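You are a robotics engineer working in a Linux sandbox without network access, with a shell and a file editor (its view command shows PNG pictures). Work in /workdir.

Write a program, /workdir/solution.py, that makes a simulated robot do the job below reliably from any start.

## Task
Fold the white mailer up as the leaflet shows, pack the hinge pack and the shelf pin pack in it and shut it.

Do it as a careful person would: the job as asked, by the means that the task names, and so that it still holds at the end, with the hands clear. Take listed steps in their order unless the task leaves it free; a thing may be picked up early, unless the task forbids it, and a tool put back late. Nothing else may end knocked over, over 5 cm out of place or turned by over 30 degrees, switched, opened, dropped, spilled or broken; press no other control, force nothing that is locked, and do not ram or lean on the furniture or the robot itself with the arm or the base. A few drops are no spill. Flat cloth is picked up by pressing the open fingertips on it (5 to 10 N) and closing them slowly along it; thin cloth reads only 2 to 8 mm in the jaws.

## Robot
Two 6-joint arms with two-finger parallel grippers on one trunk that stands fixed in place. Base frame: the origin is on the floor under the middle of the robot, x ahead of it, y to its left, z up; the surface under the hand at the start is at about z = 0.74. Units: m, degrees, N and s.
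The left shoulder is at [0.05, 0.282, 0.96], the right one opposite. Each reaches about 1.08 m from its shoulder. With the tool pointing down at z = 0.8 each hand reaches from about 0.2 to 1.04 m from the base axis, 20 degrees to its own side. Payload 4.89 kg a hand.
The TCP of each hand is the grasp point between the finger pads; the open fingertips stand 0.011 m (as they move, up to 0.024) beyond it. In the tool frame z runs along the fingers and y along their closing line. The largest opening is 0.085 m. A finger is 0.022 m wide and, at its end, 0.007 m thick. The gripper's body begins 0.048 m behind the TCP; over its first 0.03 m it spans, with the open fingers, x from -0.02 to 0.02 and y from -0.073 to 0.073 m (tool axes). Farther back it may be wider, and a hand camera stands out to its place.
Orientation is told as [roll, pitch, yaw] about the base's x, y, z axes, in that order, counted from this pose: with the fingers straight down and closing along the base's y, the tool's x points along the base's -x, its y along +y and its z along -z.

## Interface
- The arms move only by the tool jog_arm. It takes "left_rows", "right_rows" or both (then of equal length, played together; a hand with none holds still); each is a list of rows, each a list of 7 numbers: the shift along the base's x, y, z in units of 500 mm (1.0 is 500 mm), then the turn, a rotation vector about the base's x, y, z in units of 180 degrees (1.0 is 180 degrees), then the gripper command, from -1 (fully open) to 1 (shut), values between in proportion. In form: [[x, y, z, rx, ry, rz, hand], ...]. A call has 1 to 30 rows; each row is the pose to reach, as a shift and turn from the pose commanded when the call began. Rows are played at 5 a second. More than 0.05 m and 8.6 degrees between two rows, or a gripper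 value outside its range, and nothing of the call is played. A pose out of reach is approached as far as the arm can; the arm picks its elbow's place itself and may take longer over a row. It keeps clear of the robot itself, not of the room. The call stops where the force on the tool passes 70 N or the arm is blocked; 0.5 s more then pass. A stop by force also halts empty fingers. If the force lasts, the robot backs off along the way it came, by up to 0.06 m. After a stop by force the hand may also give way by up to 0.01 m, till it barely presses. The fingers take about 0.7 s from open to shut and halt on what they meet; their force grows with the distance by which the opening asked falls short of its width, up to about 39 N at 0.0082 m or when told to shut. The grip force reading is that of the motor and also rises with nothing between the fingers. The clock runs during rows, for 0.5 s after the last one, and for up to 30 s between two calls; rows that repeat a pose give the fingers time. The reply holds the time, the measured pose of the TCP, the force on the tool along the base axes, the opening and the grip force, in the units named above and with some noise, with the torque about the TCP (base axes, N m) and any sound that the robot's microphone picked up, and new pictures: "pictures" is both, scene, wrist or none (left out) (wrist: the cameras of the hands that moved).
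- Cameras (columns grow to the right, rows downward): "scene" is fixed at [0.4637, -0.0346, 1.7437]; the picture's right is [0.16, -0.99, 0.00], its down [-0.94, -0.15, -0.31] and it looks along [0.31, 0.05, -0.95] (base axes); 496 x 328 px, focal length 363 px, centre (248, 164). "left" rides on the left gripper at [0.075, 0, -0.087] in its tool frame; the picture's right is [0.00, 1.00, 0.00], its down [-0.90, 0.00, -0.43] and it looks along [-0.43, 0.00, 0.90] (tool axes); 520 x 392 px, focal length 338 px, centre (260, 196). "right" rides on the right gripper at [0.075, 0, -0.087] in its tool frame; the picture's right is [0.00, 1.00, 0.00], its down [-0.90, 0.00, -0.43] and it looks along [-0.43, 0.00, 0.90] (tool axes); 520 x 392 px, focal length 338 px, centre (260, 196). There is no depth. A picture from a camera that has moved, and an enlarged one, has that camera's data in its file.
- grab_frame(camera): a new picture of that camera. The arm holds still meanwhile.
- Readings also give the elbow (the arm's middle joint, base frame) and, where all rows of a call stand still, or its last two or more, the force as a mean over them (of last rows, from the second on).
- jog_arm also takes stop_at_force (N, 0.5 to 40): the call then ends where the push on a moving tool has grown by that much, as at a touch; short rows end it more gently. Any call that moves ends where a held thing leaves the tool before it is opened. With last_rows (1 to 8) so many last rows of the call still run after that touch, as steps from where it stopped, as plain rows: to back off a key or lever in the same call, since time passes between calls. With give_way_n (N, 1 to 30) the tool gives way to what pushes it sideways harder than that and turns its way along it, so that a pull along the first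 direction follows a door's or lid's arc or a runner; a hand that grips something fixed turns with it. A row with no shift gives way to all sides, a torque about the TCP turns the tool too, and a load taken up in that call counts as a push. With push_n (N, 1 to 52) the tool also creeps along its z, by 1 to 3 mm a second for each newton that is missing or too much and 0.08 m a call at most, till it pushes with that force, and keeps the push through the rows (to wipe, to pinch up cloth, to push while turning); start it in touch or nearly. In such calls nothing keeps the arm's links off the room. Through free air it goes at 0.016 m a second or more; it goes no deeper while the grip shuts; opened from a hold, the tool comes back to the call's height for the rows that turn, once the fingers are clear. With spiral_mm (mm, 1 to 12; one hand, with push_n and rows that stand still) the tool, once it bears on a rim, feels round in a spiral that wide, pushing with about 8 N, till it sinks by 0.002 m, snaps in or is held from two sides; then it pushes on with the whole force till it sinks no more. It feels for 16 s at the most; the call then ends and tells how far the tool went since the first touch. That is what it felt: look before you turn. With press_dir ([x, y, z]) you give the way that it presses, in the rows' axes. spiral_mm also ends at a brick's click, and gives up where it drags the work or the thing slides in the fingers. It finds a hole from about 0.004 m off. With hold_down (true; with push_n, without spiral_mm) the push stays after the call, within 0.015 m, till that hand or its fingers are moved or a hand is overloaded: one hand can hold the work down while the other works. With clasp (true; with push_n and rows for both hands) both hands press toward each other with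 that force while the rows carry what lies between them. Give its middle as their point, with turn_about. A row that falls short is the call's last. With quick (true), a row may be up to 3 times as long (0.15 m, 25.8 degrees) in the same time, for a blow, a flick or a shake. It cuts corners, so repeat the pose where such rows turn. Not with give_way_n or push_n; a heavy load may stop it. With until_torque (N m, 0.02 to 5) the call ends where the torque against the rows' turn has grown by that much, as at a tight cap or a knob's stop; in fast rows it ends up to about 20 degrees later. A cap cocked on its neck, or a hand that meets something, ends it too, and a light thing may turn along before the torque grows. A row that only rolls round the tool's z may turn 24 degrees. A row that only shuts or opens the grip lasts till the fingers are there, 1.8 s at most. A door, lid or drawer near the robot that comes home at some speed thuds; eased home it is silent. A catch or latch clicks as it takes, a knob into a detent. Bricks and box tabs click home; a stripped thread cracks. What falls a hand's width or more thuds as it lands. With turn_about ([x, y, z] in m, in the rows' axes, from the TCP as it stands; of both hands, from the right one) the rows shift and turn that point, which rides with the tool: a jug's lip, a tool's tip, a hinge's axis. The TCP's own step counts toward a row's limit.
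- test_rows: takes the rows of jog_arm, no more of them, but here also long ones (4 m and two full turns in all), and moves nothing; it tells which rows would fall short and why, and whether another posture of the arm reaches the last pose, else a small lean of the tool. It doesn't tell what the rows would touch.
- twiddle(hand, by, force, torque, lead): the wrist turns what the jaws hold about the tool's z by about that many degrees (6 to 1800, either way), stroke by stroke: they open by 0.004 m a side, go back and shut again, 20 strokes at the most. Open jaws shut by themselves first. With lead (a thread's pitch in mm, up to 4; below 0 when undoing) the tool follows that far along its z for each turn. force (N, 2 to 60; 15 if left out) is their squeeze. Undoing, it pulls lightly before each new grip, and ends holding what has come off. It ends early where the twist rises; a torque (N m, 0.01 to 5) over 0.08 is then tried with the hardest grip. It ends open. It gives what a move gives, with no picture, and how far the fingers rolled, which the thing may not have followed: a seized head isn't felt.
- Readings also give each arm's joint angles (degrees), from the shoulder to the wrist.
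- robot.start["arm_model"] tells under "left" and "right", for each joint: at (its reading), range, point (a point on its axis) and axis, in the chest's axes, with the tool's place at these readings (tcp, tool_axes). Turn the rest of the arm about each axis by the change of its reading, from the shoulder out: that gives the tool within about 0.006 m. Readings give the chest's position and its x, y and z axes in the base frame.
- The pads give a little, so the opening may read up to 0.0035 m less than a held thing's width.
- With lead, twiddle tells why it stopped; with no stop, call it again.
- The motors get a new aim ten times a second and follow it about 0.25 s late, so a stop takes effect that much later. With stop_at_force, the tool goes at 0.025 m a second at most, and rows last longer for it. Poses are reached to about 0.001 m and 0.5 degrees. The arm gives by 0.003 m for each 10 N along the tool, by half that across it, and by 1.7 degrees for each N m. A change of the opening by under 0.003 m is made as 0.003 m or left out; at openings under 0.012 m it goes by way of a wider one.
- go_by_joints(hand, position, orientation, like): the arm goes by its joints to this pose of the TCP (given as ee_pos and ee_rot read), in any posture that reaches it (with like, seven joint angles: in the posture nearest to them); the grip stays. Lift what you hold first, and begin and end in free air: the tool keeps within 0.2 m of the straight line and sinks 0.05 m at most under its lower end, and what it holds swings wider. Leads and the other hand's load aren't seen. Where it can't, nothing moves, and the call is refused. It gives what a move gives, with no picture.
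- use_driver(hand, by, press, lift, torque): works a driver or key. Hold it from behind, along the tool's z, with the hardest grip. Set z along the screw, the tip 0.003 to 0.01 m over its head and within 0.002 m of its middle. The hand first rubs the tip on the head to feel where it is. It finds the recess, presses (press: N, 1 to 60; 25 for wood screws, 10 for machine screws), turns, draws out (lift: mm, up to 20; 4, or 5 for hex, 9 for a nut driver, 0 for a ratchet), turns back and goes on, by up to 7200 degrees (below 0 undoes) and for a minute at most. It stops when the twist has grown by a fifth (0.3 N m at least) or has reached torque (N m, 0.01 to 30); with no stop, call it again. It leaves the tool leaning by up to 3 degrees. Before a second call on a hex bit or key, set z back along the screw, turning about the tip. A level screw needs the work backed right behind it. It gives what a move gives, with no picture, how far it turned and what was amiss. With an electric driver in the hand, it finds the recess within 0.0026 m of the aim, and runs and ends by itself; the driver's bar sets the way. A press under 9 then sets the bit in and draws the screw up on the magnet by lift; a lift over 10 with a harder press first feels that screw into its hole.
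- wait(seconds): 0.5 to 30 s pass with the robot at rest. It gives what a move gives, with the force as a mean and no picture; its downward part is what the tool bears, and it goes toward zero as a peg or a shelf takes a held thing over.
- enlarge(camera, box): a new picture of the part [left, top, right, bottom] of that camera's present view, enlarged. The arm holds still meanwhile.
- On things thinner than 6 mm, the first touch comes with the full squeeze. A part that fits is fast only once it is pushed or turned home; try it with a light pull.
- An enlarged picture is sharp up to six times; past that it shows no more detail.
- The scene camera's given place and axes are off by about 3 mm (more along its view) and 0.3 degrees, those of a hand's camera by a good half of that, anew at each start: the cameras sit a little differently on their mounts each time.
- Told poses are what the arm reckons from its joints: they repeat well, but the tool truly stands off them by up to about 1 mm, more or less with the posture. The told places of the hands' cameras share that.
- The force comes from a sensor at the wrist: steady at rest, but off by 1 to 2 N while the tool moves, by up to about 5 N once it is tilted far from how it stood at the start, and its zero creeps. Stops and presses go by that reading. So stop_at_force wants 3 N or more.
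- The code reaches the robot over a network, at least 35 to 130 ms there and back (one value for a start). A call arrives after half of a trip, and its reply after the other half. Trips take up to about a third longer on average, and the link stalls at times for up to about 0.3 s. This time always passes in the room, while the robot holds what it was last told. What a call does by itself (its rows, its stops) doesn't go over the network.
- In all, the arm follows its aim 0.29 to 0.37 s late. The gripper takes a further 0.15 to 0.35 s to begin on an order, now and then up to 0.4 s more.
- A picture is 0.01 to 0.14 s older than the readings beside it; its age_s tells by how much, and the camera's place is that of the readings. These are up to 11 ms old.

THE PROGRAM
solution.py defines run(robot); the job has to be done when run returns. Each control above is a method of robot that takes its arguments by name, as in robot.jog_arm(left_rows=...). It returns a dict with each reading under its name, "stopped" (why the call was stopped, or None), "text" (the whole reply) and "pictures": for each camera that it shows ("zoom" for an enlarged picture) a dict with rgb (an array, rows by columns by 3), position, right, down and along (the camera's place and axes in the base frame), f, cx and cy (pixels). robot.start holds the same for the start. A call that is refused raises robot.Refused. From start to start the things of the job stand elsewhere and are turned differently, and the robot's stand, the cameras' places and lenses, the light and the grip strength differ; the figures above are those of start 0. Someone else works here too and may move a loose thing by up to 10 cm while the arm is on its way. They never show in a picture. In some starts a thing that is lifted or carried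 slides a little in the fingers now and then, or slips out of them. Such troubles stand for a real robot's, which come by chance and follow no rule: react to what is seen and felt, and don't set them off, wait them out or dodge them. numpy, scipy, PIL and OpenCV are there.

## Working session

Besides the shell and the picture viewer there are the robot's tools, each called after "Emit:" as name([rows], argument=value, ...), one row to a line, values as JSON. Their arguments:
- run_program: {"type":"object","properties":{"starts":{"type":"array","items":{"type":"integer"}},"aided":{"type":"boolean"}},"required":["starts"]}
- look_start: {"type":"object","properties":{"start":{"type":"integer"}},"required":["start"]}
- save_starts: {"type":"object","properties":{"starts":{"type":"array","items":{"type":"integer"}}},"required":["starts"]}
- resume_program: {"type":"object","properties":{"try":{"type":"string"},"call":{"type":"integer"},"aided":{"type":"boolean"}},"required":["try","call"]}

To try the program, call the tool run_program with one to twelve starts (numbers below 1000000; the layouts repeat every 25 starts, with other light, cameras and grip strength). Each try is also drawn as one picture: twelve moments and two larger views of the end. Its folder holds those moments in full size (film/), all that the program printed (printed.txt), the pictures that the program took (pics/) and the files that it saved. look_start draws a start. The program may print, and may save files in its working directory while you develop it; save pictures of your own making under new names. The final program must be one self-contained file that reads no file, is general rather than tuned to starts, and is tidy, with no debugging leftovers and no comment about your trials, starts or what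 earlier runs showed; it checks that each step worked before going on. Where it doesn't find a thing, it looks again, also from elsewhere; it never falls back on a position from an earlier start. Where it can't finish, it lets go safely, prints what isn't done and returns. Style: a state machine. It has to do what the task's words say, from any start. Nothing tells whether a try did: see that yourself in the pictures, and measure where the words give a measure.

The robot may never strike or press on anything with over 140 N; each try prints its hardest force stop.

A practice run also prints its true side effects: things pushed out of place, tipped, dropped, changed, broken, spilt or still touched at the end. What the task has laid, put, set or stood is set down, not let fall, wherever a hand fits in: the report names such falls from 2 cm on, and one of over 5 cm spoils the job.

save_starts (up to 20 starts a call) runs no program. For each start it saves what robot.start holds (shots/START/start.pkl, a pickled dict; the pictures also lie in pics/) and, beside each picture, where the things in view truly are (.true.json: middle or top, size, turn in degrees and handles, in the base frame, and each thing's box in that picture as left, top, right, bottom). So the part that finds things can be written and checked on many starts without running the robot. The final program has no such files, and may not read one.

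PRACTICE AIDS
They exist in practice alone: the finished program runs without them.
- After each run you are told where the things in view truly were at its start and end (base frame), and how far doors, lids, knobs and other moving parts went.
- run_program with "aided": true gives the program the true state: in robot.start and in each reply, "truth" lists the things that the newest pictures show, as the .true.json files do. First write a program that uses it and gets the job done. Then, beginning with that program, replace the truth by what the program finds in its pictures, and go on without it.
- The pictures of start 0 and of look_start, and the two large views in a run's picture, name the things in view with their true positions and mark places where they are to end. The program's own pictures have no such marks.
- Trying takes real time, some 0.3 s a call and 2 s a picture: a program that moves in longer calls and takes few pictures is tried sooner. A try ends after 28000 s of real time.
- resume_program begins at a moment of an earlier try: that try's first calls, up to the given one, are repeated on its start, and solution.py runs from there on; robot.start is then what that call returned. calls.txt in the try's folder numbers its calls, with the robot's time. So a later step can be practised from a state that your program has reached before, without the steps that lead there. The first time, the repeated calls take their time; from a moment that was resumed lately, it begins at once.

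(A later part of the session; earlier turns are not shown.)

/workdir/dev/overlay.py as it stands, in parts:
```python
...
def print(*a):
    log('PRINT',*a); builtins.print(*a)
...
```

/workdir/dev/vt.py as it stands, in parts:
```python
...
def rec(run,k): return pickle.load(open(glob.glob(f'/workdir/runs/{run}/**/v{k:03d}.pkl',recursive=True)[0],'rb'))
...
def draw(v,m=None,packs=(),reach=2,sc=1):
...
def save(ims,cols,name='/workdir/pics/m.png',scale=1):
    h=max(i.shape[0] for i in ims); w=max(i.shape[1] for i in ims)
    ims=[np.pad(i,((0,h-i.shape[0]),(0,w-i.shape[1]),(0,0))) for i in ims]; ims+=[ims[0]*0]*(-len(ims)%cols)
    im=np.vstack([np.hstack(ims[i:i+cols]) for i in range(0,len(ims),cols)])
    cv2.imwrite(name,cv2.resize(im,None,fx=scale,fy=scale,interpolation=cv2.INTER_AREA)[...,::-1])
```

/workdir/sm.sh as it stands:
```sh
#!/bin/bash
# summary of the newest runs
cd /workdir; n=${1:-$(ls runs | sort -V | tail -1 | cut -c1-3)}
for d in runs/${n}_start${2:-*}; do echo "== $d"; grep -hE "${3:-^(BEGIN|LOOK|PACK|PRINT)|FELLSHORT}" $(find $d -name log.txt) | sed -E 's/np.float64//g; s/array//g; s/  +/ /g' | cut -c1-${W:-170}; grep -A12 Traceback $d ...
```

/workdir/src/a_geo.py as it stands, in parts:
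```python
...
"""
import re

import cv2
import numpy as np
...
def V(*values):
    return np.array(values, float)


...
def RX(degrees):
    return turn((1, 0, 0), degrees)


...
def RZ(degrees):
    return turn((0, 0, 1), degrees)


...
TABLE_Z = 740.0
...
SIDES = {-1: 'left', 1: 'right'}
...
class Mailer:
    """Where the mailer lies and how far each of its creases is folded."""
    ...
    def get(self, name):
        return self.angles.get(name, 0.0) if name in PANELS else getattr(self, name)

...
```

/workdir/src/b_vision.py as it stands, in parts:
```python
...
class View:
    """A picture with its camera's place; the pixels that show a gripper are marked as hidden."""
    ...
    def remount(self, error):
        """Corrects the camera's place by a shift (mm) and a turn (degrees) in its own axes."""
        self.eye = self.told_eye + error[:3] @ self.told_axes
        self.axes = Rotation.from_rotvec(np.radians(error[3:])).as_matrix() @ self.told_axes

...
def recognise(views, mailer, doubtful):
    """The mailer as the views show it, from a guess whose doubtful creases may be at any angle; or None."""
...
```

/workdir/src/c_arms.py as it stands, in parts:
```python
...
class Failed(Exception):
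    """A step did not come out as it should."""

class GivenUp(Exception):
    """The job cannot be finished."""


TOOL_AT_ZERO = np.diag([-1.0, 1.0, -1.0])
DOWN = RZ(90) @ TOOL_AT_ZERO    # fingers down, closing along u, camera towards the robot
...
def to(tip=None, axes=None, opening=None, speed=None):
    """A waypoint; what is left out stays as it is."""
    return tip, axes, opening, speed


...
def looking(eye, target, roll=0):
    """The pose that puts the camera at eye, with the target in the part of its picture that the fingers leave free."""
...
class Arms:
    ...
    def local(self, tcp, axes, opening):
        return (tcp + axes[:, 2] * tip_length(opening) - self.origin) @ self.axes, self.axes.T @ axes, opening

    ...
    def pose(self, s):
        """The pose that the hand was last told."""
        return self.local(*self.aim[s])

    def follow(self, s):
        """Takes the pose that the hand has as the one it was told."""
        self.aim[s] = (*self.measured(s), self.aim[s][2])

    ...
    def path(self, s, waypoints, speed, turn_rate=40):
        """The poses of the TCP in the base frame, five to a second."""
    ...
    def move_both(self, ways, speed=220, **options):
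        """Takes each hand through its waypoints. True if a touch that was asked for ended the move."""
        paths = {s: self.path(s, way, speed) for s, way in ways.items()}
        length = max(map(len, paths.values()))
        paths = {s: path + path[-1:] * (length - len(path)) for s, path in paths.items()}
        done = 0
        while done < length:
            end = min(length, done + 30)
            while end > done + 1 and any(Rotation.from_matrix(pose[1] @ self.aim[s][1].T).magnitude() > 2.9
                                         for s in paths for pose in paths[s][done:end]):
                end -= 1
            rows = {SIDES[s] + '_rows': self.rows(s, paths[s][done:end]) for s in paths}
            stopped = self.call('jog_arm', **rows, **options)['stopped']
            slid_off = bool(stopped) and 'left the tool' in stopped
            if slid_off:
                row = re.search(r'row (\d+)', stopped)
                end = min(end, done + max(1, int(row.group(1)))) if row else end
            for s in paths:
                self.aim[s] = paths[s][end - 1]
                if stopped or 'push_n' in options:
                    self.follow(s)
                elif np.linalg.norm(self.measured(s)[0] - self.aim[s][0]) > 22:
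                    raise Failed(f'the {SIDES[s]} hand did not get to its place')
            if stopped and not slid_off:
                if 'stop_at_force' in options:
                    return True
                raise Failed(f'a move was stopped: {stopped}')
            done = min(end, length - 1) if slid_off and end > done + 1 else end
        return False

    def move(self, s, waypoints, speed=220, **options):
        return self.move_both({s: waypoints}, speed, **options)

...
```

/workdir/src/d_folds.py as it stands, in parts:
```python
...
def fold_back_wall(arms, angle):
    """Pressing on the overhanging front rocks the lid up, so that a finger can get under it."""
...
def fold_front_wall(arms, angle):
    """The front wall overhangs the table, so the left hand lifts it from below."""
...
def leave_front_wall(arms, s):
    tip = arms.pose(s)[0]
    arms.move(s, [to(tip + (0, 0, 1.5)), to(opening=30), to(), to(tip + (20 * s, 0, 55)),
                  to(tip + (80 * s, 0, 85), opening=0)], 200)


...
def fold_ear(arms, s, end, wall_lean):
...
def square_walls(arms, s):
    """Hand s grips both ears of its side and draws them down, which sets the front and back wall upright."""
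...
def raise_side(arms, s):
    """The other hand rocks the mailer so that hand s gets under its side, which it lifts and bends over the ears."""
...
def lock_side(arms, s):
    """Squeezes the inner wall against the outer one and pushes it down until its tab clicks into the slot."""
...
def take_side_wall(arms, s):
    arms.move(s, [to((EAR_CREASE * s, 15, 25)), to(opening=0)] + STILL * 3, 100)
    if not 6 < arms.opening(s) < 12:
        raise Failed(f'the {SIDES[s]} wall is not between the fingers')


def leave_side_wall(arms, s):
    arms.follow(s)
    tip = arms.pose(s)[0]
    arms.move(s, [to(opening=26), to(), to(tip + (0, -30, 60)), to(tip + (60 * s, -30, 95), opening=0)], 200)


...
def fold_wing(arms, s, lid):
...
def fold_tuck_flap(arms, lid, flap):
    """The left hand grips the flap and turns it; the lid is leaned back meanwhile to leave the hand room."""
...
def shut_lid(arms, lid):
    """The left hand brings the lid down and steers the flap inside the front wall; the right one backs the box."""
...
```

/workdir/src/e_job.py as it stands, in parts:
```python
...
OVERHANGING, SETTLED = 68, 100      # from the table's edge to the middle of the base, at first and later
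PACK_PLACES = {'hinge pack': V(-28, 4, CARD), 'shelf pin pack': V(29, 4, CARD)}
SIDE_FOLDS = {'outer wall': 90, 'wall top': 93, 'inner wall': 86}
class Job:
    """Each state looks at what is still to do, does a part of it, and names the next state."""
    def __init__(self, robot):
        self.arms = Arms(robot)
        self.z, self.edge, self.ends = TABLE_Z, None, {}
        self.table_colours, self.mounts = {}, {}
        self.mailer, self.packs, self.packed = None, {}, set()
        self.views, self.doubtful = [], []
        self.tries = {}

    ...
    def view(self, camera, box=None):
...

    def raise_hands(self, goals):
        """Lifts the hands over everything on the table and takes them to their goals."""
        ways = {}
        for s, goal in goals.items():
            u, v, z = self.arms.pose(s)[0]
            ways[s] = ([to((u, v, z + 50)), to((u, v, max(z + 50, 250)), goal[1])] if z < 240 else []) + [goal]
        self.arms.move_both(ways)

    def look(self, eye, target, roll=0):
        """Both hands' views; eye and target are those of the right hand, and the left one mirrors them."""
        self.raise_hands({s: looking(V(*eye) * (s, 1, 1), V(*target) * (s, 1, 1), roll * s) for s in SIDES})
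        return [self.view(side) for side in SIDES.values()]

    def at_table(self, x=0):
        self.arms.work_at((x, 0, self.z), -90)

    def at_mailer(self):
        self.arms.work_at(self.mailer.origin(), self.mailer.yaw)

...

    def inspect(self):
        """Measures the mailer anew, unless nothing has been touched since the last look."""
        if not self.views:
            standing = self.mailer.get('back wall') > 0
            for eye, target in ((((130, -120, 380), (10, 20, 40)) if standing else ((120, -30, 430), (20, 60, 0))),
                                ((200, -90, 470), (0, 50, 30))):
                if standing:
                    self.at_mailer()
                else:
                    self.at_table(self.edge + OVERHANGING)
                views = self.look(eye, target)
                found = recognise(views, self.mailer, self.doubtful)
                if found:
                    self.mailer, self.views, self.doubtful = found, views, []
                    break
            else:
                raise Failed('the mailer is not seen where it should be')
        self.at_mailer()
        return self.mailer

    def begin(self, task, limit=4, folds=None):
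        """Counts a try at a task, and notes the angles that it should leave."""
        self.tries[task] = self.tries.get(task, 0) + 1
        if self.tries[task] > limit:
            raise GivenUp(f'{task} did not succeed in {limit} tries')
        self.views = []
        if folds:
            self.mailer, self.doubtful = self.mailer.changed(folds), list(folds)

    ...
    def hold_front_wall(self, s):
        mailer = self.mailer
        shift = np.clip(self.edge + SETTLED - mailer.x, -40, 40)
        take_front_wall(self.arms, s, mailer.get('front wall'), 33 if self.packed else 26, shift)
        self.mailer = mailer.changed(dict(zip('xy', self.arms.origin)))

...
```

```bash
cd /workdir && W=220 ./sm.sh 042 37; nproc; free -g
```

```text
== runs/042_start37
BEGIN finding the mailer and the table call 0
PACK hinge 2 (([-2.8, -0.8]), 0.3, 18.0) ([0.834, 0.224, 0.749], 30.0, 0)
PACK shelf 2 none ([0.883, -0.341, 0.749], -64.0, 0)
PACK shelf 3 (([ 0.5, -1.2]), 0.3, 18.0) ([0.883, -0.341, 0.749], -64.0, 0)
BEGIN moving the hinge pack aside call 5
PACK hinge 4 (([-2.4, -2.2]), 0.2, 18.0) ([0.834, 0.224, 0.749], 30.0, 0)
PACK hinge 5 (([-2.1, -2.2]), 0.2, 18.0) ([0.834, 0.224, 0.749], 30.0, 0)
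PACK hinge 6 (([-2.5, -0.5]), -0.5, 18.0) ([0.812, 0.384, 0.749], 0.0, 0)
BEGIN moving the shelf pin pack aside call 21
PACK shelf 7 (([-0. , -0.4]), -0.3, 18.0) ([0.883, -0.341, 0.749], -64.0, 0)
PACK shelf 8 (([ 2.6, -1.4]), 0.2, 18.0) ([0.833, -0.314, 0.749], -58.0, 0)
PRINT In "make_room", the shelf pin pack is no longer where it was.
BEGIN moving the shelf pin pack aside call 29
PACK shelf 9 (([-0.1, -0. ]), 0.1, 18.0) ([0.824, -0.309, 0.749], -58.0, 0)
PACK shelf 10 (([-0.2, 0.1]), 0.2, 18.0) ([0.824, -0.309, 0.749], -58.0, 0)
PACK shelf 11 (([ 0.1, -1.2]), -0.1, 18.0) ([0.809, -0.384, 0.749], 0.0, 0)
LOOK [12, 13] 0.90/418 err [ 0.3 -0.9 0.2] guess [1.5 0.1 0.3] 
BEGIN sliding the blank to the edge call 48
[53 72s raise_hands:974<look:978] l:-48.8,-34.6,248.7 F 0.0,0.4,-0.2 w0.0 r:42.4,120.9,226.8 F 0.7,-0.9,0.4 w0.0 | lbe=1 llw=0 rlw=0 row=1 @-19,106,2 y122 FELLSHORT
PRINT In "align", the left hand did not get to its place.
[54 74s let_go:1360<work:1373] r:46.6,118.8,242.5 F 0.5,0.1,0.4 w20.0 | lbe=1 rlw=0 row=1 @-19,106,2 y122 FELLSHORT
PRINT While letting go, the right hand did not get to its place.
PRINT In "align", the right hand did not get to its place.
LOOK [14, 15] 0.97/417 err [-2. -0.5 0.4] guess [-31.6 4.9 28.2] 
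BEGIN sliding the blank to the edge call 58
[63 88s raise_hands:974<look:978] l:-46.6,-41.4,247.1 F 0.1,0.4,-0.3 w0.0 r:43.0,112.6,235.9 F 0.5,0.1,0.3 w0.0 | lbe=1 llw=1 rlw=1 @-63,84,2 y159 FELLSHORT
PRINT In "align", the left hand did not get to its place.
[64 90s let_go:1360<work:1373] r:46.1,111.9,245.1 F 0.4,0.3,-0.1 w20.0 | lbe=1 llw=1 rlw=1 @-63,84,2 y159 FELLSHORT
PRINT While letting go, the right hand did not get to its place.
PRINT In "align", the right hand did not get to its place.
LOOK [16, 17] 0.91/386 err [ 1. -1.1 0.4] guess [-36.5 -18.1 17.4] 
BEGIN sliding the blank to the edge call 68
[73 107s raise_hands:974<look:978] l:-37.1,-44.1,247.6 F -0.4,0.0,-0.1 w0.0 r:53.1,113.0,240.8 F 0.8,-0.6,-0.5 w0.0 | lbe=1 llw=1 rbe=0 rlw=1 @-54,67,2 y-176 FELLSHORT
PRINT In "align", the left hand did not get to its place.
LOOK [18, 19] 0.94/400 err [-0.2 -0.9 0.3] guess [-47.1 -16.4 29.4] 
BEGIN sliding the blank to the edge call 76
[81 119s raise_hands:974<look:978] l:-41.9,-43.5,247.8 F -0.2,0.2,-0.1 w0.0 r:48.4,112.1,237.3 F 1.0,-0.0,-0.1 w0.0 | lbe=1 llw=1 rbe=1 rlw=1 tf=0 @-52,43,2 y-145 FELLSHORT
PRINT In "align", the left hand did not get to its place.
[82 121s let_go:1360<work:1373] r:51.3,110.5,247.2 F 0.4,-0.0,-0.4 w20.0 | lbe=1 llw=1 rbe=1 rlw=1 tf=0 @-52,43,2 y-145 FELLSHORT
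PRINT While letting go, the right hand did not get to its place.
PRINT In "align", the right hand did not get to its place.
LOOK [20, 21] 0.90/405 err [-0.4 -1.4 0.2] guess [-36.6 -28.3 23.3] 
BEGIN sliding the blank to the edge call 86
[91 136s raise_hands:974<look:978] l:-39.0,-43.6,247.5 F 0.1,0.1,0.0 w0.0 r:51.4,111.9,238.6 F 0.9,-0.1,1.0 w0.0 | llw=1 rbe=1 rlw=1 tf=0 @-22,2,2 y-103 FELLSHORT
PRINT In "align", the left hand did not get to its place.
[92 139s let_go:1360<work:1373] r:54.3,110.2,249.4 F 0.4,-0.5,-0.3 w20.0 | rbe=1 rlw=1 tf=0 @-22,2,2 y-103 FELLSHORT
PRINT While letting go, the right hand did not get to its place.
PRINT In "align", the right hand did not get to its place.
LOOK [22, 23] 0.88/388 err [-0.1 -0.9 -0.4] guess [ -2.3 -21.4 12.2] 
BEGIN sliding the blank to the edge call 96
LOOK [24, 25] 0.85/397 err [-0.1 -0.9 -0.1] guess [-0.3 -0. -3. ] 
BEGIN sliding the blank to the edge call 103
LOOK [26, 27] 0.91/398 err [ 0.2 -1.6 -0.3] guess [-0.3 -1. 1. ] 
BEGIN raising the back wall call 113
[114 166s fold_back_wall:714<back_wall:1238] l:-66.1,-41.3,98.1 F -0.2,0.4,0.1 w0.0 r:131.2,99.0,145.8 F 1.7,0.5,0.5 w0.0 | lbe=1 rlw=1 @-2,-1,2 y-91 FELLSHORT
PRINT In "back_wall", the left hand did not get to its place.
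[116 170s let_go:1360<work:1373] r:135.2,99.5,153.2 F 1.4,0.2,-0.1 w20.0 | lbe=1 rlw=1 @-2,-1,2 y-91 FELLSHORT
PRINT While letting go, the right hand did not get to its place.
[117 171s raise_hands:974<look:978] l:-91.3,-59.7,185.0 F -0.3,-0.3,0.2 w20.0 r:135.4,97.9,168.3 F 1.7,0.3,0.1 w20.0 | rlw=1 @-2,-1,2 y-91 FELLSHORT
PRINT In "back_wall", the left hand did not get to its place.
[119 175s let_go:1360<work:1373] r:139.3,98.4,176.3 F 0.9,0.3,0.0 w40.0 | rlw=1 @-2,-1,2 y-91 FELLSHORT
PRINT While letting go, the right hand did not get to its place.
[120 176s raise_hands:974<look:978] l:-110.7,-66.6,257.6 F -0.3,-0.1,-0.1 w30.0 r:139.6,96.9,192.3 F 1.5,-0.3,0.2 w40.0 | rlw=1 @-2,-1,2 y-91 FELLSHORT
PRINT In "back_wall", the left hand did not get to its place.
[121 178s let_go:1360<work:1373] r:143.1,98.5,199.1 F 1.1,0.1,0.2 w60.0 | rlw=1 @-2,-1,2 y-91 FELLSHORT
PRINT While letting go, the right hand did not get to its place.
PRINT In "back_wall", the right hand did not get to its place.
LOOK [30, 31] 0.78/400 err [ 0.6 -1.6 -0.3] guess [ 0.9 -1.7 -0.3] bw=1/0 
BEGIN raising the back wall call 126
LOOK [32, 33] 0.94/216 err [ 0.4 -1. 0.3] guess [ 4. -21. -4.] bw=95/78 lid=24/1 
BEGIN raising the front wall call 139
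LOOK [34, 35] 0.84/707 err [ 0.6 -0.8 0.2] guess [-3. 2. 1.] fw=94/78 
BEGIN folding the right ears in call 150
LOOK [36, 37] 0.98/417 err [ 0.1 -0.8 -0.1] guess [-1.3 -0.7 0. ] rbe=91/90 rfe=93/92 
BEGIN folding the left ears in call 165
LOOK [38, 39] 0.95/454 err [ 0.2 -1.7 -0.3] guess [-1.3 -0. 0. ] lbe=93/90 lfe=90/93 
BEGIN folding the side walls call 180
LOOK [40, 41] 0.94/613 err [-0.2 -1.1 0. ] guess [-2.3 -0. 0. ] rfe=93/89 lfe=93/89 row=90/90 rwt=14/84 riw=95/95 low=89/90 lwt=17/87 liw=86/92 
BEGIN packing the hinge pack call 220
PACK hinge 42 (([ 0.6, -1. ]), -0.4, 18.0) ([0.812, 0.384, 0.749], 0.0, 0)
PACK hinge 43 (([ 0.1, -1.1]), -0.4, 18.0) ([0.812, 0.384, 0.749], 0.0, 0)
LOOK [44, 45] 0.90/619 err [-0.9 -1.1 0. ] guess [0. 0. 0.] 
PACK hinge 44 (([ 1.5, -2.3]), 0.2, 18.0) ([0.808, 0.05, 0.752], 2.0, 0)
BEGIN packing the shelf pin pack call 239
PACK shelf 46 (([-0. , -0.6]), -0.1, 18.0) ([0.809, -0.384, 0.749], 0.0, 0)
PACK shelf 47 (([-0.6, -0.2]), -0.0, 18.0) ([0.809, -0.384, 0.749], 0.0, 0)
LOOK [48, 49] 0.89/626 err [-0.7 -0.9 0. ] guess [0. 0. 0.] 
PACK shelf 48 (([ 1.8, -2.3]), -1.1, 18.0) ([0.81, -0.007, 0.752], 2.0, 0)
BEGIN folding the right lid wing call 258
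LOOK [50, 51] 0.88/615 err [-0.3 -1.4 0. ] guess [ 0.7 -1.1 0. ] rlw=94/94 
BEGIN folding the left lid wing call 269
LOOK [52, 53] 0.89/629 err [-0.9 -1. -0.4] guess [-0.3 1. 0. ] llw=97/96 
BEGIN folding the tuck flap call 280
LOOK [54, 55] 0.91/731 err [-0.6 -1.2 -0.4] guess [0.7 1. 0. ] lid=-7/-2 tf=63/58 
BEGIN shutting the lid call 292
[293 562s shut_lid:926<shut:1347] r:179.9,83.4,99.3 F 1.7,-0.3,0.9 w0.0 | bw=91 fw=90 llw=96 lwt=87 lid=-2 rbe=89 rfe=89 riw=95 rlw=94 row=90 rwt=84 tf=58 @0,0,1 y-88 FELLSHORT
PRINT In "shut", the right hand did not get to its place.
[294 564s let_go:1360<work:1373] r:185.2,84.0,106.3 F 1.6,0.0,0.6 w20.0 | bw=91 fw=90 llw=96 lwt=87 lid=-2 rbe=89 rfe=89 riw=95 rlw=94 row=90 rwt=84 tf=58 @0,0,1 y-88 FELLSHORT
PRINT While letting go, the right hand did not get to its place.
PRINT The job is not done: too many steps went wrong.
2
               total        used        free      shared  buff/cache   available
Mem:               3           0           3           0           0           3
Swap:              0           0           0
```

```bash
cd /workdir && cat dev/chk.py; cat > dev/lk.py <<'EOF'
exec(open('/workdir/dev/vt.py').read())
def looks(run):
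    return [eval(l) for l in open(f'/workdir/runs/{run}/looks.txt')]
def load(run,L):
    vs=[]
    for k in L['views']:
        d=rec(run,k); v=View(d['camera'],d['picture'],d['grippers'],np.float32(L['colours'][d['camera']])); v.d=d
        v.remount(V(*L['mounts'].get(d['camera'],[0]*6))); vs.append(v)
    return vs,Mailer(*L['guess']),Mailer(*L['true'])
def find(run,k):
    return [L for L in looks(run) if k in L['views']][0]
EOF
cat > /tmp/a.py <<'EOF'
exec(open('/workdir/dev/lk.py').read())
ims=[]
for run,k in (('042_start30',28),('042_start30',34),('042_start30',50)):
    L=find(run,k); vs,g,t=load(run,L)
    ims+=[draw(v,t,sc=1.5) for v in vs]
save(ims,2)
EOF
python3 /tmp/a.py
```

```text
import builtins,cv2
exec(open('/workdir/dev/lib.py').read()); exec(open('/workdir/dev/model.py').read())
print=builtins.print
def prism(poly,hx,step=4):
    """poly in (y,s); s = distance back from the tip. surface points in tool axes, origin at tip"""
    pts=[]; poly=np.array(poly,float)
    for a,b in zip(poly,np.roll(poly,-1,0)):
        for t in np.linspace(0,1,int(np.linalg.norm(b-a)/step)+2):
            q=a+(b-a)*t
            for x in np.linspace(-hx,hx,int(2*hx/step/1.5)+2): pts.append((x,q[0],-q[1]))
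    return np.array(pts)
def hand(w):
    h=w/2; o=24-tipd(w); parts={}
    fy=h+7.7; phi=np.arcsin((fy-13.2)/57.5)+0.096
    cy,cs=30.6+31.8*np.cos(0.67-phi),107.7-31.8*np.sin(0.67-phi)-o
    for n,s in (('+',1),('-',-1)):
        m=lambda p:[(s*y,z) for y,z in p]
        parts['pad'+n]=prism(m([(h,0),(h+6.5,0),(h+7,5),(h+11,12),(h+14,37),(h,37.5)]),11,2.5)
        parts['link'+n]=np.vstack([prism(m([(h+2,38),(h+14,37),(h+31,47),(cy+6,cs-3),(cy+5,cs+5),(38,112-o),(20,100-o)]),13.5),
                                   prism(m([(h+2,41),(h+13,41),(19,102-o),(7,102-o)]),19.5)])
    parts['palm']=prism([(-20,72-o),(20,72-o),(42,102-o),(-42,102-o)],20)
    a=np.linspace(0,2*np.pi,30)
    parts['body']=np.array([(r*np.cos(t)*k,r*np.sin(t),-(s-o)) for s,r,k in [(102,42,.75),(110,42,.85),(120,42,.9),(135,40,.95),(150,38,1),(165,38,1),(180,40,1),(200,42,1),(220,45,1),(240,45,1),(260,58,1),(290,58,1),(320,58,1)] for t in a])
    c=prism([(-21,-3),(21,-3),(21,25),(-21,25)],18)@RY(-25.5).T+V(75,0,-111+o)
    parts['cam']=np.vstack([c,prism([(-12,128-o),(12,128-o),(12,140-o),(-12,140-o)],18)+V(52,0,0)])
    return parts
def world(e): 
    p,R,w=e[:3]; return {k:q@R.T+V(*p) for k,q in hand(w).items()}
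def polyd(q,poly):
    poly=np.array(poly,float); a=poly; b=np.roll(poly,-1,0); d=b-a
    t=np.clip(((q[:,None,:2]-a)*d).sum(2)/(d*d).sum(1),0,1)
    e=np.linalg.norm(q[:,None,:2]-a-t[...,None]*d,axis=2).min(1)
    ins=(((a[:,1]>q[:,1:2])!=(b[:,1]>q[:,1:2]))&(q[:,:1]<a[:,0]+(q[:,1:2]-a[:,1])*d[:,0]/np.where(d[:,1]==0,1e-9,d[:,1]))).sum(1)%2==1
    return np.hypot(np.where(ins,0,e),np.maximum(abs(q[:,2]-1.4)-1.4,0))
def clear(e,ang,skip=(),lim=15,other=None,table=True):
    W=world(e); T=placed(ang); out={}
    for k,q in W.items():
        if table and not k.startswith('pad'): out[k,'table']=q[:,2].min()
        for n,(R,t) in T.items():
            if k.startswith('pad') and n in skip: continue
            l=(q-t)@R; near=abs(l[:,2])<lim+3
            if near.any(): out[k,n]=polyd(l[near],PANELS[n][3]).min()
    if other is not None:
        from scipy.spatial import cKDTree
        out['hand','other']=cKDTree(np.vstack(list(world(other).values()))).query(np.vstack(list(W.values())))[0].min()
    return {k:v for k,v in out.items() if v<lim or k[1]=='other'}
def show(c):
    best={}
    for (k,n),v in c.items():
        if v<best.get(n,(1e9,))[0]: best[n]=(v,k)
    return ' '.join(f'{n}:{k}={v:.0f}' for n,(v,k) in sorted(best.items(),key=lambda x:x[1][0]))
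def draw(hands,ang,name='pics/a.png',s=1.3):
    ims=[]
    for ax in ((V(1,0,0),V(0,0,1)),(V(0,1,0),V(0,0,1)),(V(1,0,0),V(0,1,0))):
        im=np.full((520,620,3),255,np.uint8); f=lambda q:np.c_[310+s*q@ax[0],(480 if ax[1][2] else 300)-s*q@ax[1]].astype(np.int32)
        for e,col in zip(hands,((200,0,0),(0,0,200),(0,150,0))):
            for q in world(e).values():
                for p in f(q): cv2.circle(im,tuple(map(int,p)),0,col)
        for n,(R,t) in placed(ang).items(): cv2.polylines(im,[f(np.array([(u,v,1.4) for u,v in PANELS[n][3]])@R.T+t)],True,(0,0,0))
        ims.append(im)
    cv2.imwrite(name,np.hstack(ims))
Rd=tool((0,0,-1),(-1,0,0))
def ik(h,tip,R,w=0):
    """base frame; returns dict with elbow angle, wrist points"""
    s=1 if h=='left' else -1; o=V(60,420*s,960)
    P5=tip-R[:,2]*(242+tipd(w)); d=P5-o; r=np.hypot(*d[:2])
    az=np.arctan2(d[1],d[0])+s*np.arcsin(min(1,133.3/r))
    f=V(np.cos(az),np.sin(az),0); n=V(-f[1],f[0],0)
    c=np.cross(R[:,2],n); sing=np.degrees(np.arcsin(min(1,np.linalg.norm(c)))); a5=unit(c)
    P4=P5-99.7*a5; e=P4-o; D=np.hypot(e@f,e[2])
    el=np.degrees(np.arccos(np.clip((D*D-425**2-392**2)/(2*425*392),-1,1)))
    j7=np.degrees(np.arctan2(np.cross(-a5,R[:,0])@-R[:,2],-a5@R[:,0]))
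    return dict(D=D,el=el,sing=sing,j7=j7,P4=P4,P5=P5,P3=P4+s*n*127)
def reach(h,e,edge,yc=0,back=68):
    F=RZ(-90); k=ik(h,V(edge+back,yc,740)+F@V(*e[0]),F@e[1],e[2] if len(e)>2 else 0)
    return f"D{k['D']:.0f} sing{k['sing']:.0f} j7={k['j7']:.0f} P4={k['P4']-V(edge,yc,740)}"
```

View /workdir/pics/m.png

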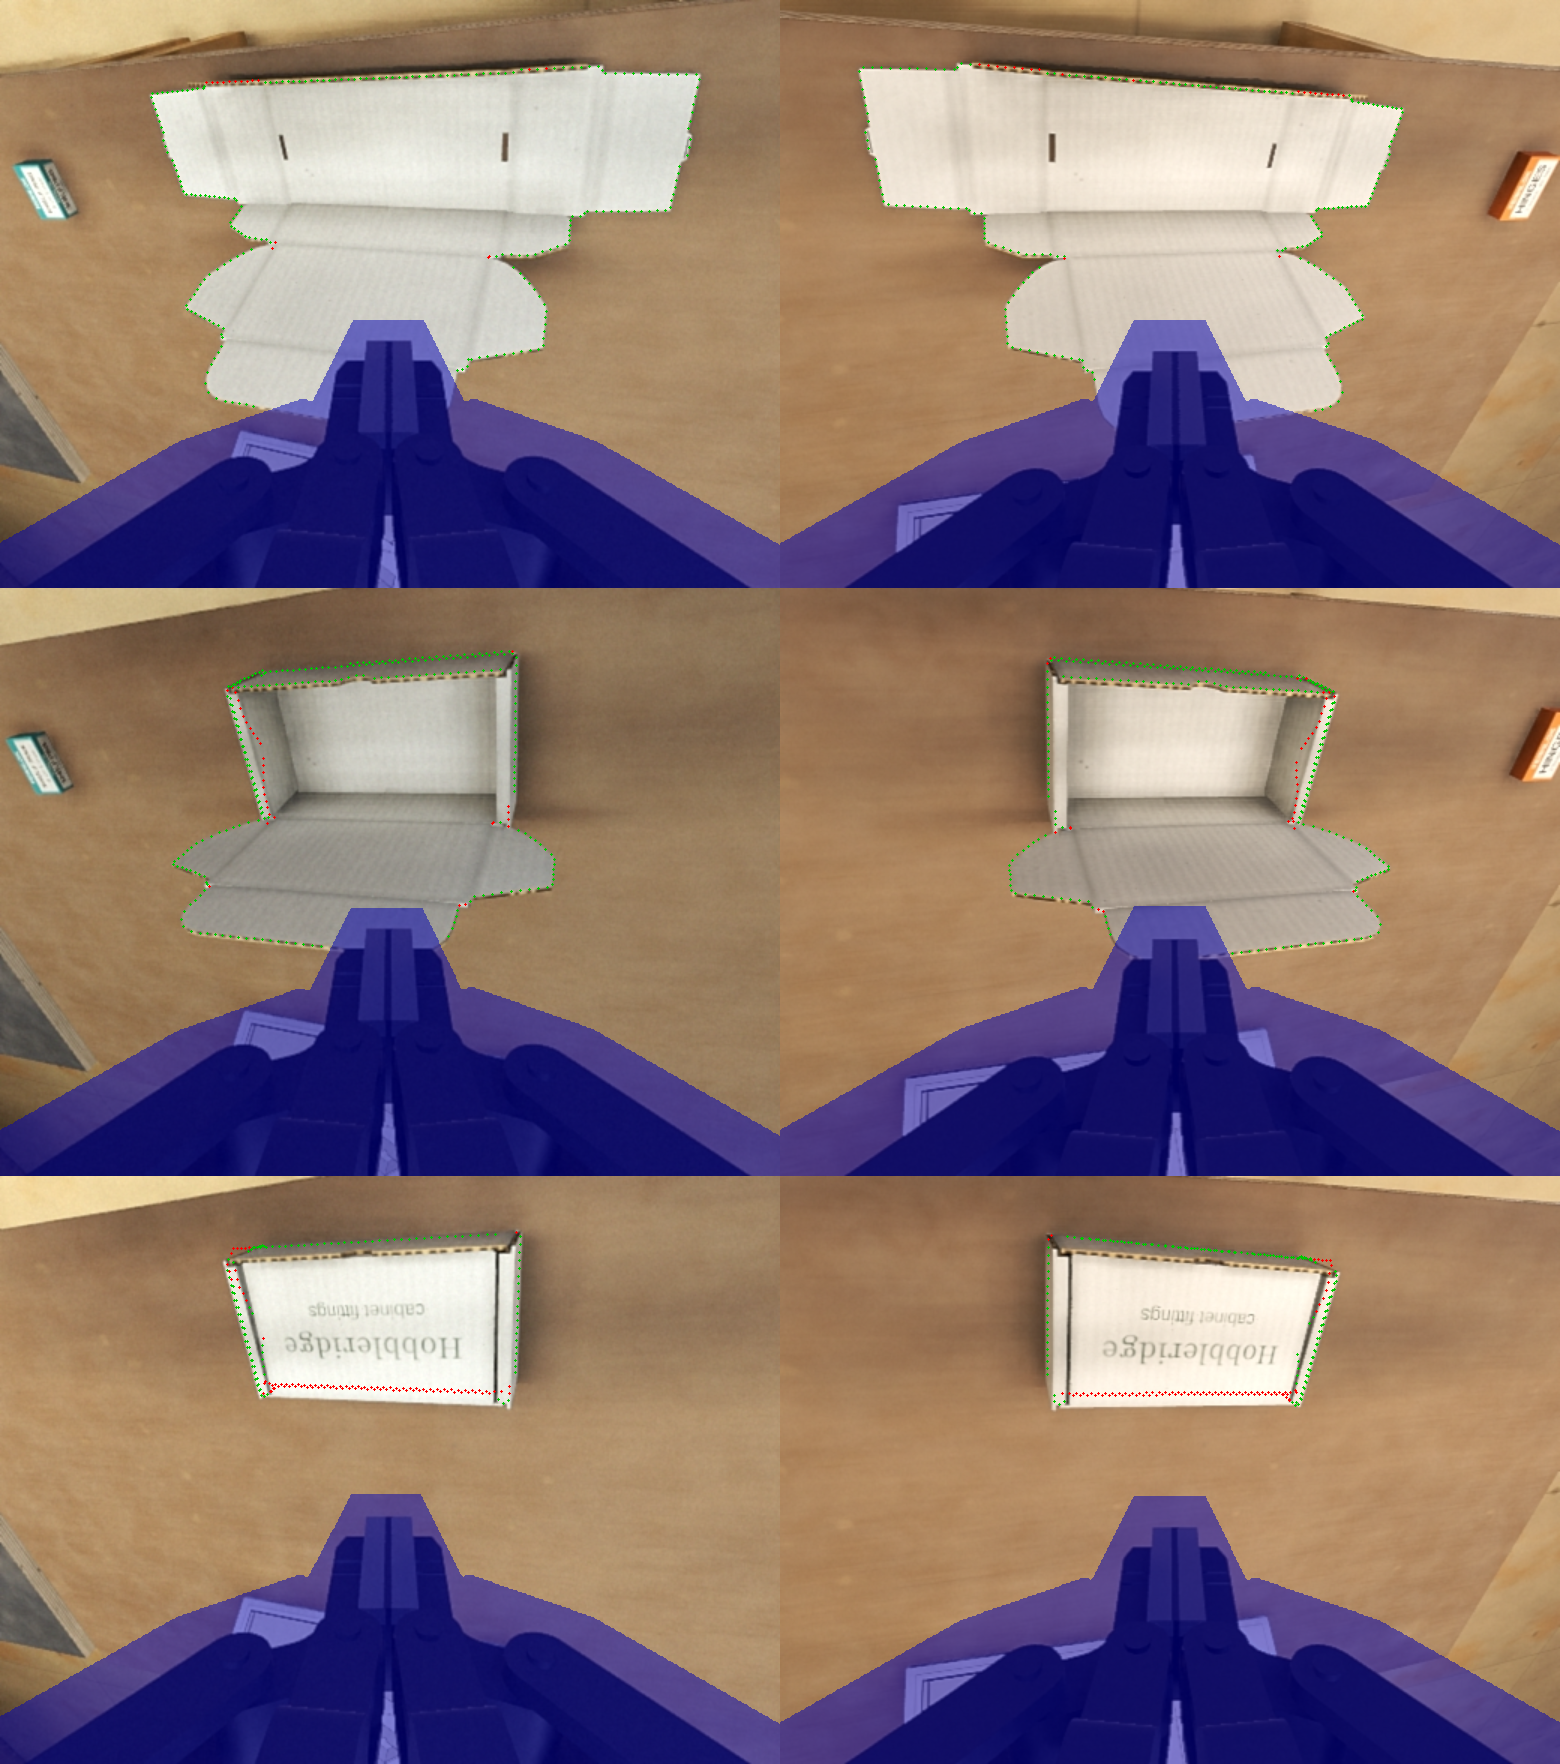

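```bash
cd /workdir && tail -1 runs/042_start30/looks.txt | cut -c1-1900; grep -A14 "BEGIN shutting" runs/042_start30/log.txt | cut -c1-260
```

```text
{'views': [50, 51], 'guess': (654.0, -9.0, -92.0, 740.0, {'back wall': 92.24542593624338, 'lid': 91.0, 'front wall': 90.62433474271717, 'right back ear': 87.74799417729426, 'right front ear': 89.4, 'left back ear': 91.2, 'left front ear': 89.4, 'right outer wall': 89.5, 'right wall top': 90.8, 'right inner wall': 88.4, 'left outer wall': 89.5, 'left wall top': 89.3, 'left inner wall': 90.0, 'right lid wing': 93.2, 'left lid wing': 96.3, 'tuck flap': 88.0}), 'doubtful': ['lid', 'tuck flap'], 'true': (647.0, -8.0, -93.0, 740.0, {'back wall': 99.86018709581072, 'lid': 91.3, 'front wall': 80.79902408742488, 'right back ear': 88.00584839073524, 'right front ear': 89.4, 'left back ear': 89.4, 'left front ear': 89.4, 'right outer wall': 89.5, 'right wall top': 90.8, 'right inner wall': 88.4, 'left outer wall': 89.5, 'left wall top': 89.3, 'left inner wall': 90.0, 'right lid wing': 93.2, 'left lid wing': 96.2, 'tuck flap': 88.0}), 'fresh': ['', 'hinge pack', 'inside', 'left back ear', 'left front ear', 'left inner wall', 'left lid wing', 'left outer wall', 'left wall top', 'lid', 'right front ear', 'right inner wall', 'right lid wing', 'right outer wall', 'right wall top', 'shelf pin pack'], 'mounts': {'left': [-0.27101822487339455, 0.22389995983471758, -0.1694396020168812, -0.1806022831733349, 0.025591379247519745, -0.10596274650417836], 'right': [-1.3182574543464785, -2.2537604695400195, -2.2593852332119506, -0.2489964975989589, 0.05751056971925701, -0.11662238710507986]}, 'colours': {'scene': [161.26611328125, 127.5634765625, 94.85009765625], 'left': [160.1259765625, 129.869140625, 94.92529296875], 'right': [187.0703125, 145.724609375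, 105.0361328125]}}
BEGIN shutting the lid call 248
[249 487s shut_lid:926<shut:1347] r:172.2,105.1,92.3 F -0.1,-2.9,1.0 w0.0 | bw=91 fw=90 llw=96 lwt=89 lid=-1 rbe=89 rfe=89 riw=88 rlw=93 row=90 rwt=91 tf=59 @0,0,1 y-92
[250 490s shut_lid:926<shut:1347] r:29.8,63.2,30.3 F 0.1,-2.7,1.2 w0.0 | bw=91 fw=90 lbe=89 llw=96 lid=-1 rbe=89 rfe=89 riw=88 rlw=93 row=90 rwt=91 tf=59 @0,0,1 y-92
[251 493s shut_lid:929<shut:1347] l:0.0,61.0,205.7 F -0.7,0.1,0.2 w46.1 | bw=91 fw=90 lbe=89 llw=96 lid=-1 rbe=89 rfe=89 riw=88 rlw=93 row=90 rwt=91 tf=59 @0,0,1 y-92
[252 497s shut_lid:930<shut:1347] l:0.2,-27.9,103.3 F -0.9,-0.3,3.5 w46.4 | bw=92 fw=90 llw=96 lwt=89 lid=47 rbe=89 rfe=89 riw=88 rlw=93 row=90 rwt=91 tf=76 @0,0,1 y-93
[253 501s shut_lid:931<shut:1347] l:0.2,-24.7,87.5 F -1.3,-2.0,3.6 w33.6 | bw=91 fw=90 llw=96 lwt=89 lid=56 rbe=89 rfe=89 riw=88 rlw=93 row=90 rwt=91 tf=108 @-0,1,1 y-92 STOP stopped in row 8 (left hand): the held thing left the tool; the comman
[254 502s shut_lid:931<shut:1347] l:0.2,-23.3,87.3 F -2.0,-4.7,4.3 w33.6 | bw=91 fw=90 llw=96 lwt=89 lid=56 rbe=89 rfe=89 riw=88 rlw=93 row=90 rwt=91 tf=110 @-0,1,1 y-93
[255 504s shut_lid:932<shut:1347] l:0.1,-30.0,71.9 F -2.2,-4.4,5.7 w33.3 | bw=91 fw=90 llw=96 lwt=89 lid=69 rbe=89 rfe=89 riw=88 rlw=93 row=90 rwt=91 tf=104 @-0,1,1 y-93
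[256 508s shut_lid:933<shut:1347] l:-0.2,-47.7,52.6 F -1.4,-0.8,5.2 w40.3 | bw=91 fw=89 llw=96 lwt=89 lid=91 rbe=89 rfe=89 riw=88 rlw=93 row=90 rwt=91 tf=88 @-1,-7,1 y-93
[257 511s shut_lid:934<shut:1347] l:-60.0,-59.9,199.4 F -0.4,-0.6,-0.1 w40.0 | bw=91 fw=89 lbe=89 llw=96 lid=91 rbe=89 rfe=89 riw=88 rlw=93 row=90 rwt=91 tf=88 @-1,-7,1 y-93
[258 517s shut_lid:935<shut:1347] r:190.0,-19.5,150.4 F 0.9,0.3,-0.1 w0.0 | fw=89 lfe=89 liw=90 llw=96 lwt=89 lid=91 rbe=89 rfe=89 riw=88 rlw=93 row=90 rwt=91 @-1,-7,1 y-93
[259 521s raise_hands:974<look:978] l:-90.8,-30.5,287.3 F -1.1,-0.8,0.1 w0.0 r:91.1,-30.3,288.4 F 1.1,1.3,0.6 w0.0 | lbe=89 lfe=89 liw=90 llw=96 low=90 lwt=89 lid=91 rfe=89 riw=88 rlw=93 row=90 rwt=91 @-1,-7,1 y-93
LOOK [50, 51] 0.86/415 err [10.5  0.8  0.1] guess [ 7. -1.  1.] lid=97/91 tf=88/88 
PRINT The mailer is folded, packed and shut.
```

```bash
cd /workdir && cat > dev/dry.py <<'EOF'
"""dry run of the fold motions: reach per call"""
import sys
for f in ('a_geo','b_vision','c_arms','d_folds','e_job'): exec(compile(open(f'/workdir/src/{f}.py').read(),f,'exec'))
np.set_printoptions(precision=0,suppress=True,linewidth=200)
def ik(s,tcp,R):
    s=-s; o=V(60,420*s,960)
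    P5=tcp-R[:,2]*242; d=P5-o; r=np.hypot(*d[:2])
    az=np.arctan2(d[1],d[0])+s*np.arcsin(min(1,133.3/r))
    f=V(np.cos(az),np.sin(az),0); n=V(-f[1],f[0],0)
    c=np.cross(R[:,2],n); sing=np.degrees(np.arcsin(min(1,np.linalg.norm(c)))); a5=c/np.linalg.norm(c)
    P4=P5-99.7*a5; e=P4-o; D=np.hypot(e@f,e[2])
    j7=np.degrees(np.arctan2(np.cross(-a5,R[:,0])@-R[:,2],-a5@R[:,0]))
    return D,sing,j7,P4
class Dry(Arms):
    def __init__(self):
        self.origin,self.axes=V(0,0,TABLE_Z),RZ(-90); self.clicks=0; self.fake=None
        self.aim={s:(V(600,-250*s,1000),TOOL_AT_ZERO,0) for s in SIDES}; self.rec=[]
    def measured(self,s): return self.aim[s][:2]
    def opening(self,s):
        return {'take_front_wall':3,'square_walls':5,'take_side_wall':9,'lock_side':9,'fold_tuck_flap':3}.get(sys._getframe(1).f_code.co_name,self.aim[s][2])
    def wait(self,t): pass
    def move_both(self,ways,speed=220,**o):
        f=sys._getframe(1)
        while f.f_code.co_name in('move','hold_down','lift_off'): f=f.f_back
        self.clicks+=1
        for s,w in ways.items():
            p=self.path(s,w,speed); k=[ik(s,*q[:2]) for q in p]
            i=int(np.argmax([x[0] for x in k]))
            self.rec.append((f'{f.f_code.co_name}:{f.f_lineno}',s,k[i][0],min(x[0] for x in k),min(x[1] for x in k),max(abs(x[2]) for x in k),self.local(*p[i])[0],p))
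            self.aim[s]=p[-1]
def flow(edge,y=0):
    j=Job.__new__(Job); a=j.arms=Dry(); j.z=740; j.edge=edge; j.view=lambda c:None; j.packed=set()
    j.mailer=Mailer(edge+OVERHANGING,y,-90)
    def look(flat=False):
        j.look_at_mailer(0); j.at_mailer()
    look(); j.look((230,40,270),(120,40,0),80); j.at_mailer()
    fold_back_wall(a,0); j.mailer.angles['back wall']=80; look()
    fold_back_wall(a,40); look()
    fold_front_wall(a,0); j.mailer.angles['front wall']=80; look()
    for s in (1,-1):
        j.hold_front_wall(-s); fold_ear(a,s,1,10); fold_ear(a,s,-1,0); leave_front_wall(a,-s); look()
    j.hold_front_wall(1); square_walls(a,-1); leave_front_wall(a,1)
    for s in (1,-1):
        raise_side(a,s); lock_side(a,s)
        if s==1: take_side_wall(a,s)
        leave_side_wall(a,-s)
    leave_side_wall(a,-1); look()
    for s in (1,-1):
        j.hold_front_wall(-s); fold_wing(a,s,0); leave_front_wall(a,-s); look()
    j.hold_front_wall(1); fold_tuck_flap(a,0,0); leave_front_wall(a,1); look()
    shut_lid(a,0); look()
    j.look_at_mailer(1)
    return a
if __name__=='__main__':
    for edge,y in ((700,0),(700,25),(700,-25),(500,0)):
        print('edge',edge,y); seen=set()
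        for w,s,D,Dm,sing,j7,tip,_ in flow(edge,y).rec:
            if (D>790 or Dm<250 or sing<15 or j7>165) and (w,s,round(D)) not in seen: seen.add((w,s,round(D))); print(f'  {w} {SIDES[s]} D={D:.0f} Dmin={Dm:.0f} sing={sing:.0f} j7={j7:.0f} at',tip)
EOF
python3 - <<'EOF'
import re
p='/workdir/src/e_job.py'; t=open(p).read()
old=t[t.index("    def raise_hands"):t.index("    def look(self")]
new='''    def raise_hands(self, goals):
        """Lifts the hands over everything on the table and takes them to their goals."""
        arms, ways = self.arms, {}
        height = 250 if self.mailer and self.mailer.get('back wall') > 5 else 60
        for s in goals:
            u, v, z = arms.pose(s)[0]
            ways[s] = [to((u, v, z + 50)), to((u, v, max(z + 50, height)), RX(20) @ DOWN)] if z < height - 10 else []
        try:
            arms.move_both({s: ways[s] + [goal] for s, goal in goals.items()})
        except OutOfReach:
            for s, goal in goals.items():
                for waypoint in ways[s]:
                    with suppress(OutOfReach):
                        arms.move(s, [waypoint])
                arms.move(s, [goal])

'''
t=t.replace(old,new)
old=t[t.index("    def inspect"):t.index("    def begin")]
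new='''    def look_at_mailer(self, attempt):
        """One hand looks from nearer the robot than the other, so that no wall is edge-on to both."""
        if self.mailer.get('back wall') > 5:
            self.at_mailer()
            eyes = (((-130, -250, 350), (130, -120, 380)), ((-200, -110, 450), (200, -260, 420)))[attempt]
            goals = {s: looking(V(*eye), (10 * s, 10, 40)) for s, eye in zip(SIDES, eyes)}
        else:
            self.at_table(self.edge + OVERHANGING)
            eye = ((120, -30, 430), (200, -90, 470))[attempt]
            goals = {s: looking(V(*eye) * (s, 1, 1), (20 * s, 60, 0)) for s in SIDES}
        self.raise_hands(goals)
        return [self.view(side) for side in SIDES.values()]

    def inspect(self):
        """Measures the mailer anew, unless nothing has been touched since the last look."""
        for attempt in range(0 if self.views else 2):
            views = self.look_at_mailer(attempt)
            found = recognise(views, self.mailer, self.doubtful, self.fixed)
            if found:
                self.mailer, self.views, self.doubtful = found, views, []
                break
        if not self.views:
            raise Failed('the mailer is not seen where it should be')
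        self.at_mailer()
        return self.mailer

'''
t=t.replace(old,new)
t=t.replace("self.views, self.doubtful = [], []\n","self.views, self.doubtful, self.fixed = [], [], set()\n")
t=t.replace("shift = np.clip(self.edge + SETTLED - mailer.x, -40, 40)","shift = np.clip(min(self.edge + SETTLED, FARTHEST) - mailer.x, -40, 40)")
t=t.replace("PACK_PLACES =","FARTHEST = 775                      # the x up to which a hand gets behind the box\nPACK_PLACES =",1)
open(p,'w').write(t)
p='/workdir/src/c_arms.py'; t=open(p).read()
t=t.replace('''class GivenUp''','''class OutOfReach(Failed):
    """A hand did not get to its place."""


class GivenUp''')
old=t[t.index("            for s in paths:\n                self.aim[s] = paths"):t.index("            if stopped and not slid_off")]
new='''            short = [s for s in paths if np.linalg.norm(self.measured(s)[0] - paths[s][end - 1][0]) > 22]
            for s in paths:
                self.aim[s] = paths[s][end - 1]
                if stopped or short or 'push_n' in options:
                    self.follow(s)
            if short and not stopped and 'push_n' not in options:
                raise OutOfReach('a hand did not get to its place')
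'''
t=t.replace(old,new)
open(p,'w').write(t)
p='/workdir/src/a_geo.py'; t=open(p).read()
t=t.replace("import re\n","import re\nfrom contextlib import suppress\n")
open(p,'w').write(t)
EOF
python3 dev/dry.py
```

```text
edge 700 0
  fold_back_wall:19 right D=855 Dmin=744 sing=32 j7=93 at [123. 146. 132.]
  fold_back_wall:22 right D=807 Dmin=803 sing=33 j7=98 at [ 64. 228.  13.]
  fold_back_wall:29 right D=801 Dmin=587 sing=33 j7=101 at [ 64. 224.  39.]
  fold_back_wall:26 right D=794 Dmin=670 sing=34 j7=97 at [200. 215. 220.]
  shut_lid:231 right D=845 Dmin=623 sing=41 j7=143 at [170. 110.  90.]
  shut_lid:234 left D=813 Dmin=514 sing=78 j7=70 at [  0.  62. 206.]
  shut_lid:235 left D=810 Dmin=710 sing=90 j7=70 at [  0.  62. 198.]
  shut_lid:240 right D=845 Dmin=623 sing=42 j7=143 at [170. 110.  90.]
edge 700 25
  fold_back_wall:19 right D=858 Dmin=751 sing=32 j7=96 at [123. 146. 132.]
  fold_back_wall:22 right D=813 Dmin=807 sing=33 j7=101 at [ 64. 228.  13.]
  fold_back_wall:29 right D=806 Dmin=596 sing=34 j7=103 at [ 64. 224.  39.]
  raise_hands:40 right D=794 Dmin=661 sing=48 j7=90 at [134. 121. 240.]
  fold_back_wall:26 right D=799 Dmin=677 sing=34 j7=100 at [ 64. 215.  68.]
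  fold_back_wall:29 right D=794 Dmin=596 sing=38 j7=103 at [ 64. 204.  88.]
  shut_lid:231 right D=847 Dmin=628 sing=41 j7=146 at [ 30. 100.  30.]
  shut_lid:234 left D=802 Dmin=505 sing=78 j7=72 at [ -0.  62. 206.]
  shut_lid:235 left D=799 Dmin=698 sing=90 j7=72 at [ -0.  62. 198.]
  shut_lid:240 right D=847 Dmin=628 sing=41 j7=145 at [ 30. 100.  30.]
edge 700 -25
  fold_back_wall:19 right D=853 Dmin=738 sing=32 j7=90 at [123. 146. 132.]
  fold_back_wall:22 right D=802 Dmin=799 sing=33 j7=95 at [ 64. 228.  13.]
  fold_back_wall:29 right D=796 Dmin=579 sing=33 j7=98 at [ 64. 224.  39.]
  fold_back_wall:26 right D=796 Dmin=663 sing=34 j7=94 at [200. 215. 220.]
  shut_lid:231 right D=845 Dmin=619 sing=42 j7=141 at [170. 110.  90.]
  shut_lid:234 left D=824 Dmin=525 sing=79 j7=69 at [ -0.  62. 206.]
  shut_lid:235 left D=822 Dmin=723 sing=90 j7=69 at [ -0.  62. 198.]
  shut_lid:240 right D=845 Dmin=619 sing=42 j7=141 at [170. 110.  90.]
edge 500 0
  fold_front_wall:50 left D=317 Dmin=232 sing=73 j7=29 at [ -86. -137.  252.]
  fold_front_wall:52 left D=315 Dmin=243 sing=73 j7=30 at [-26. -90. -26.]
```

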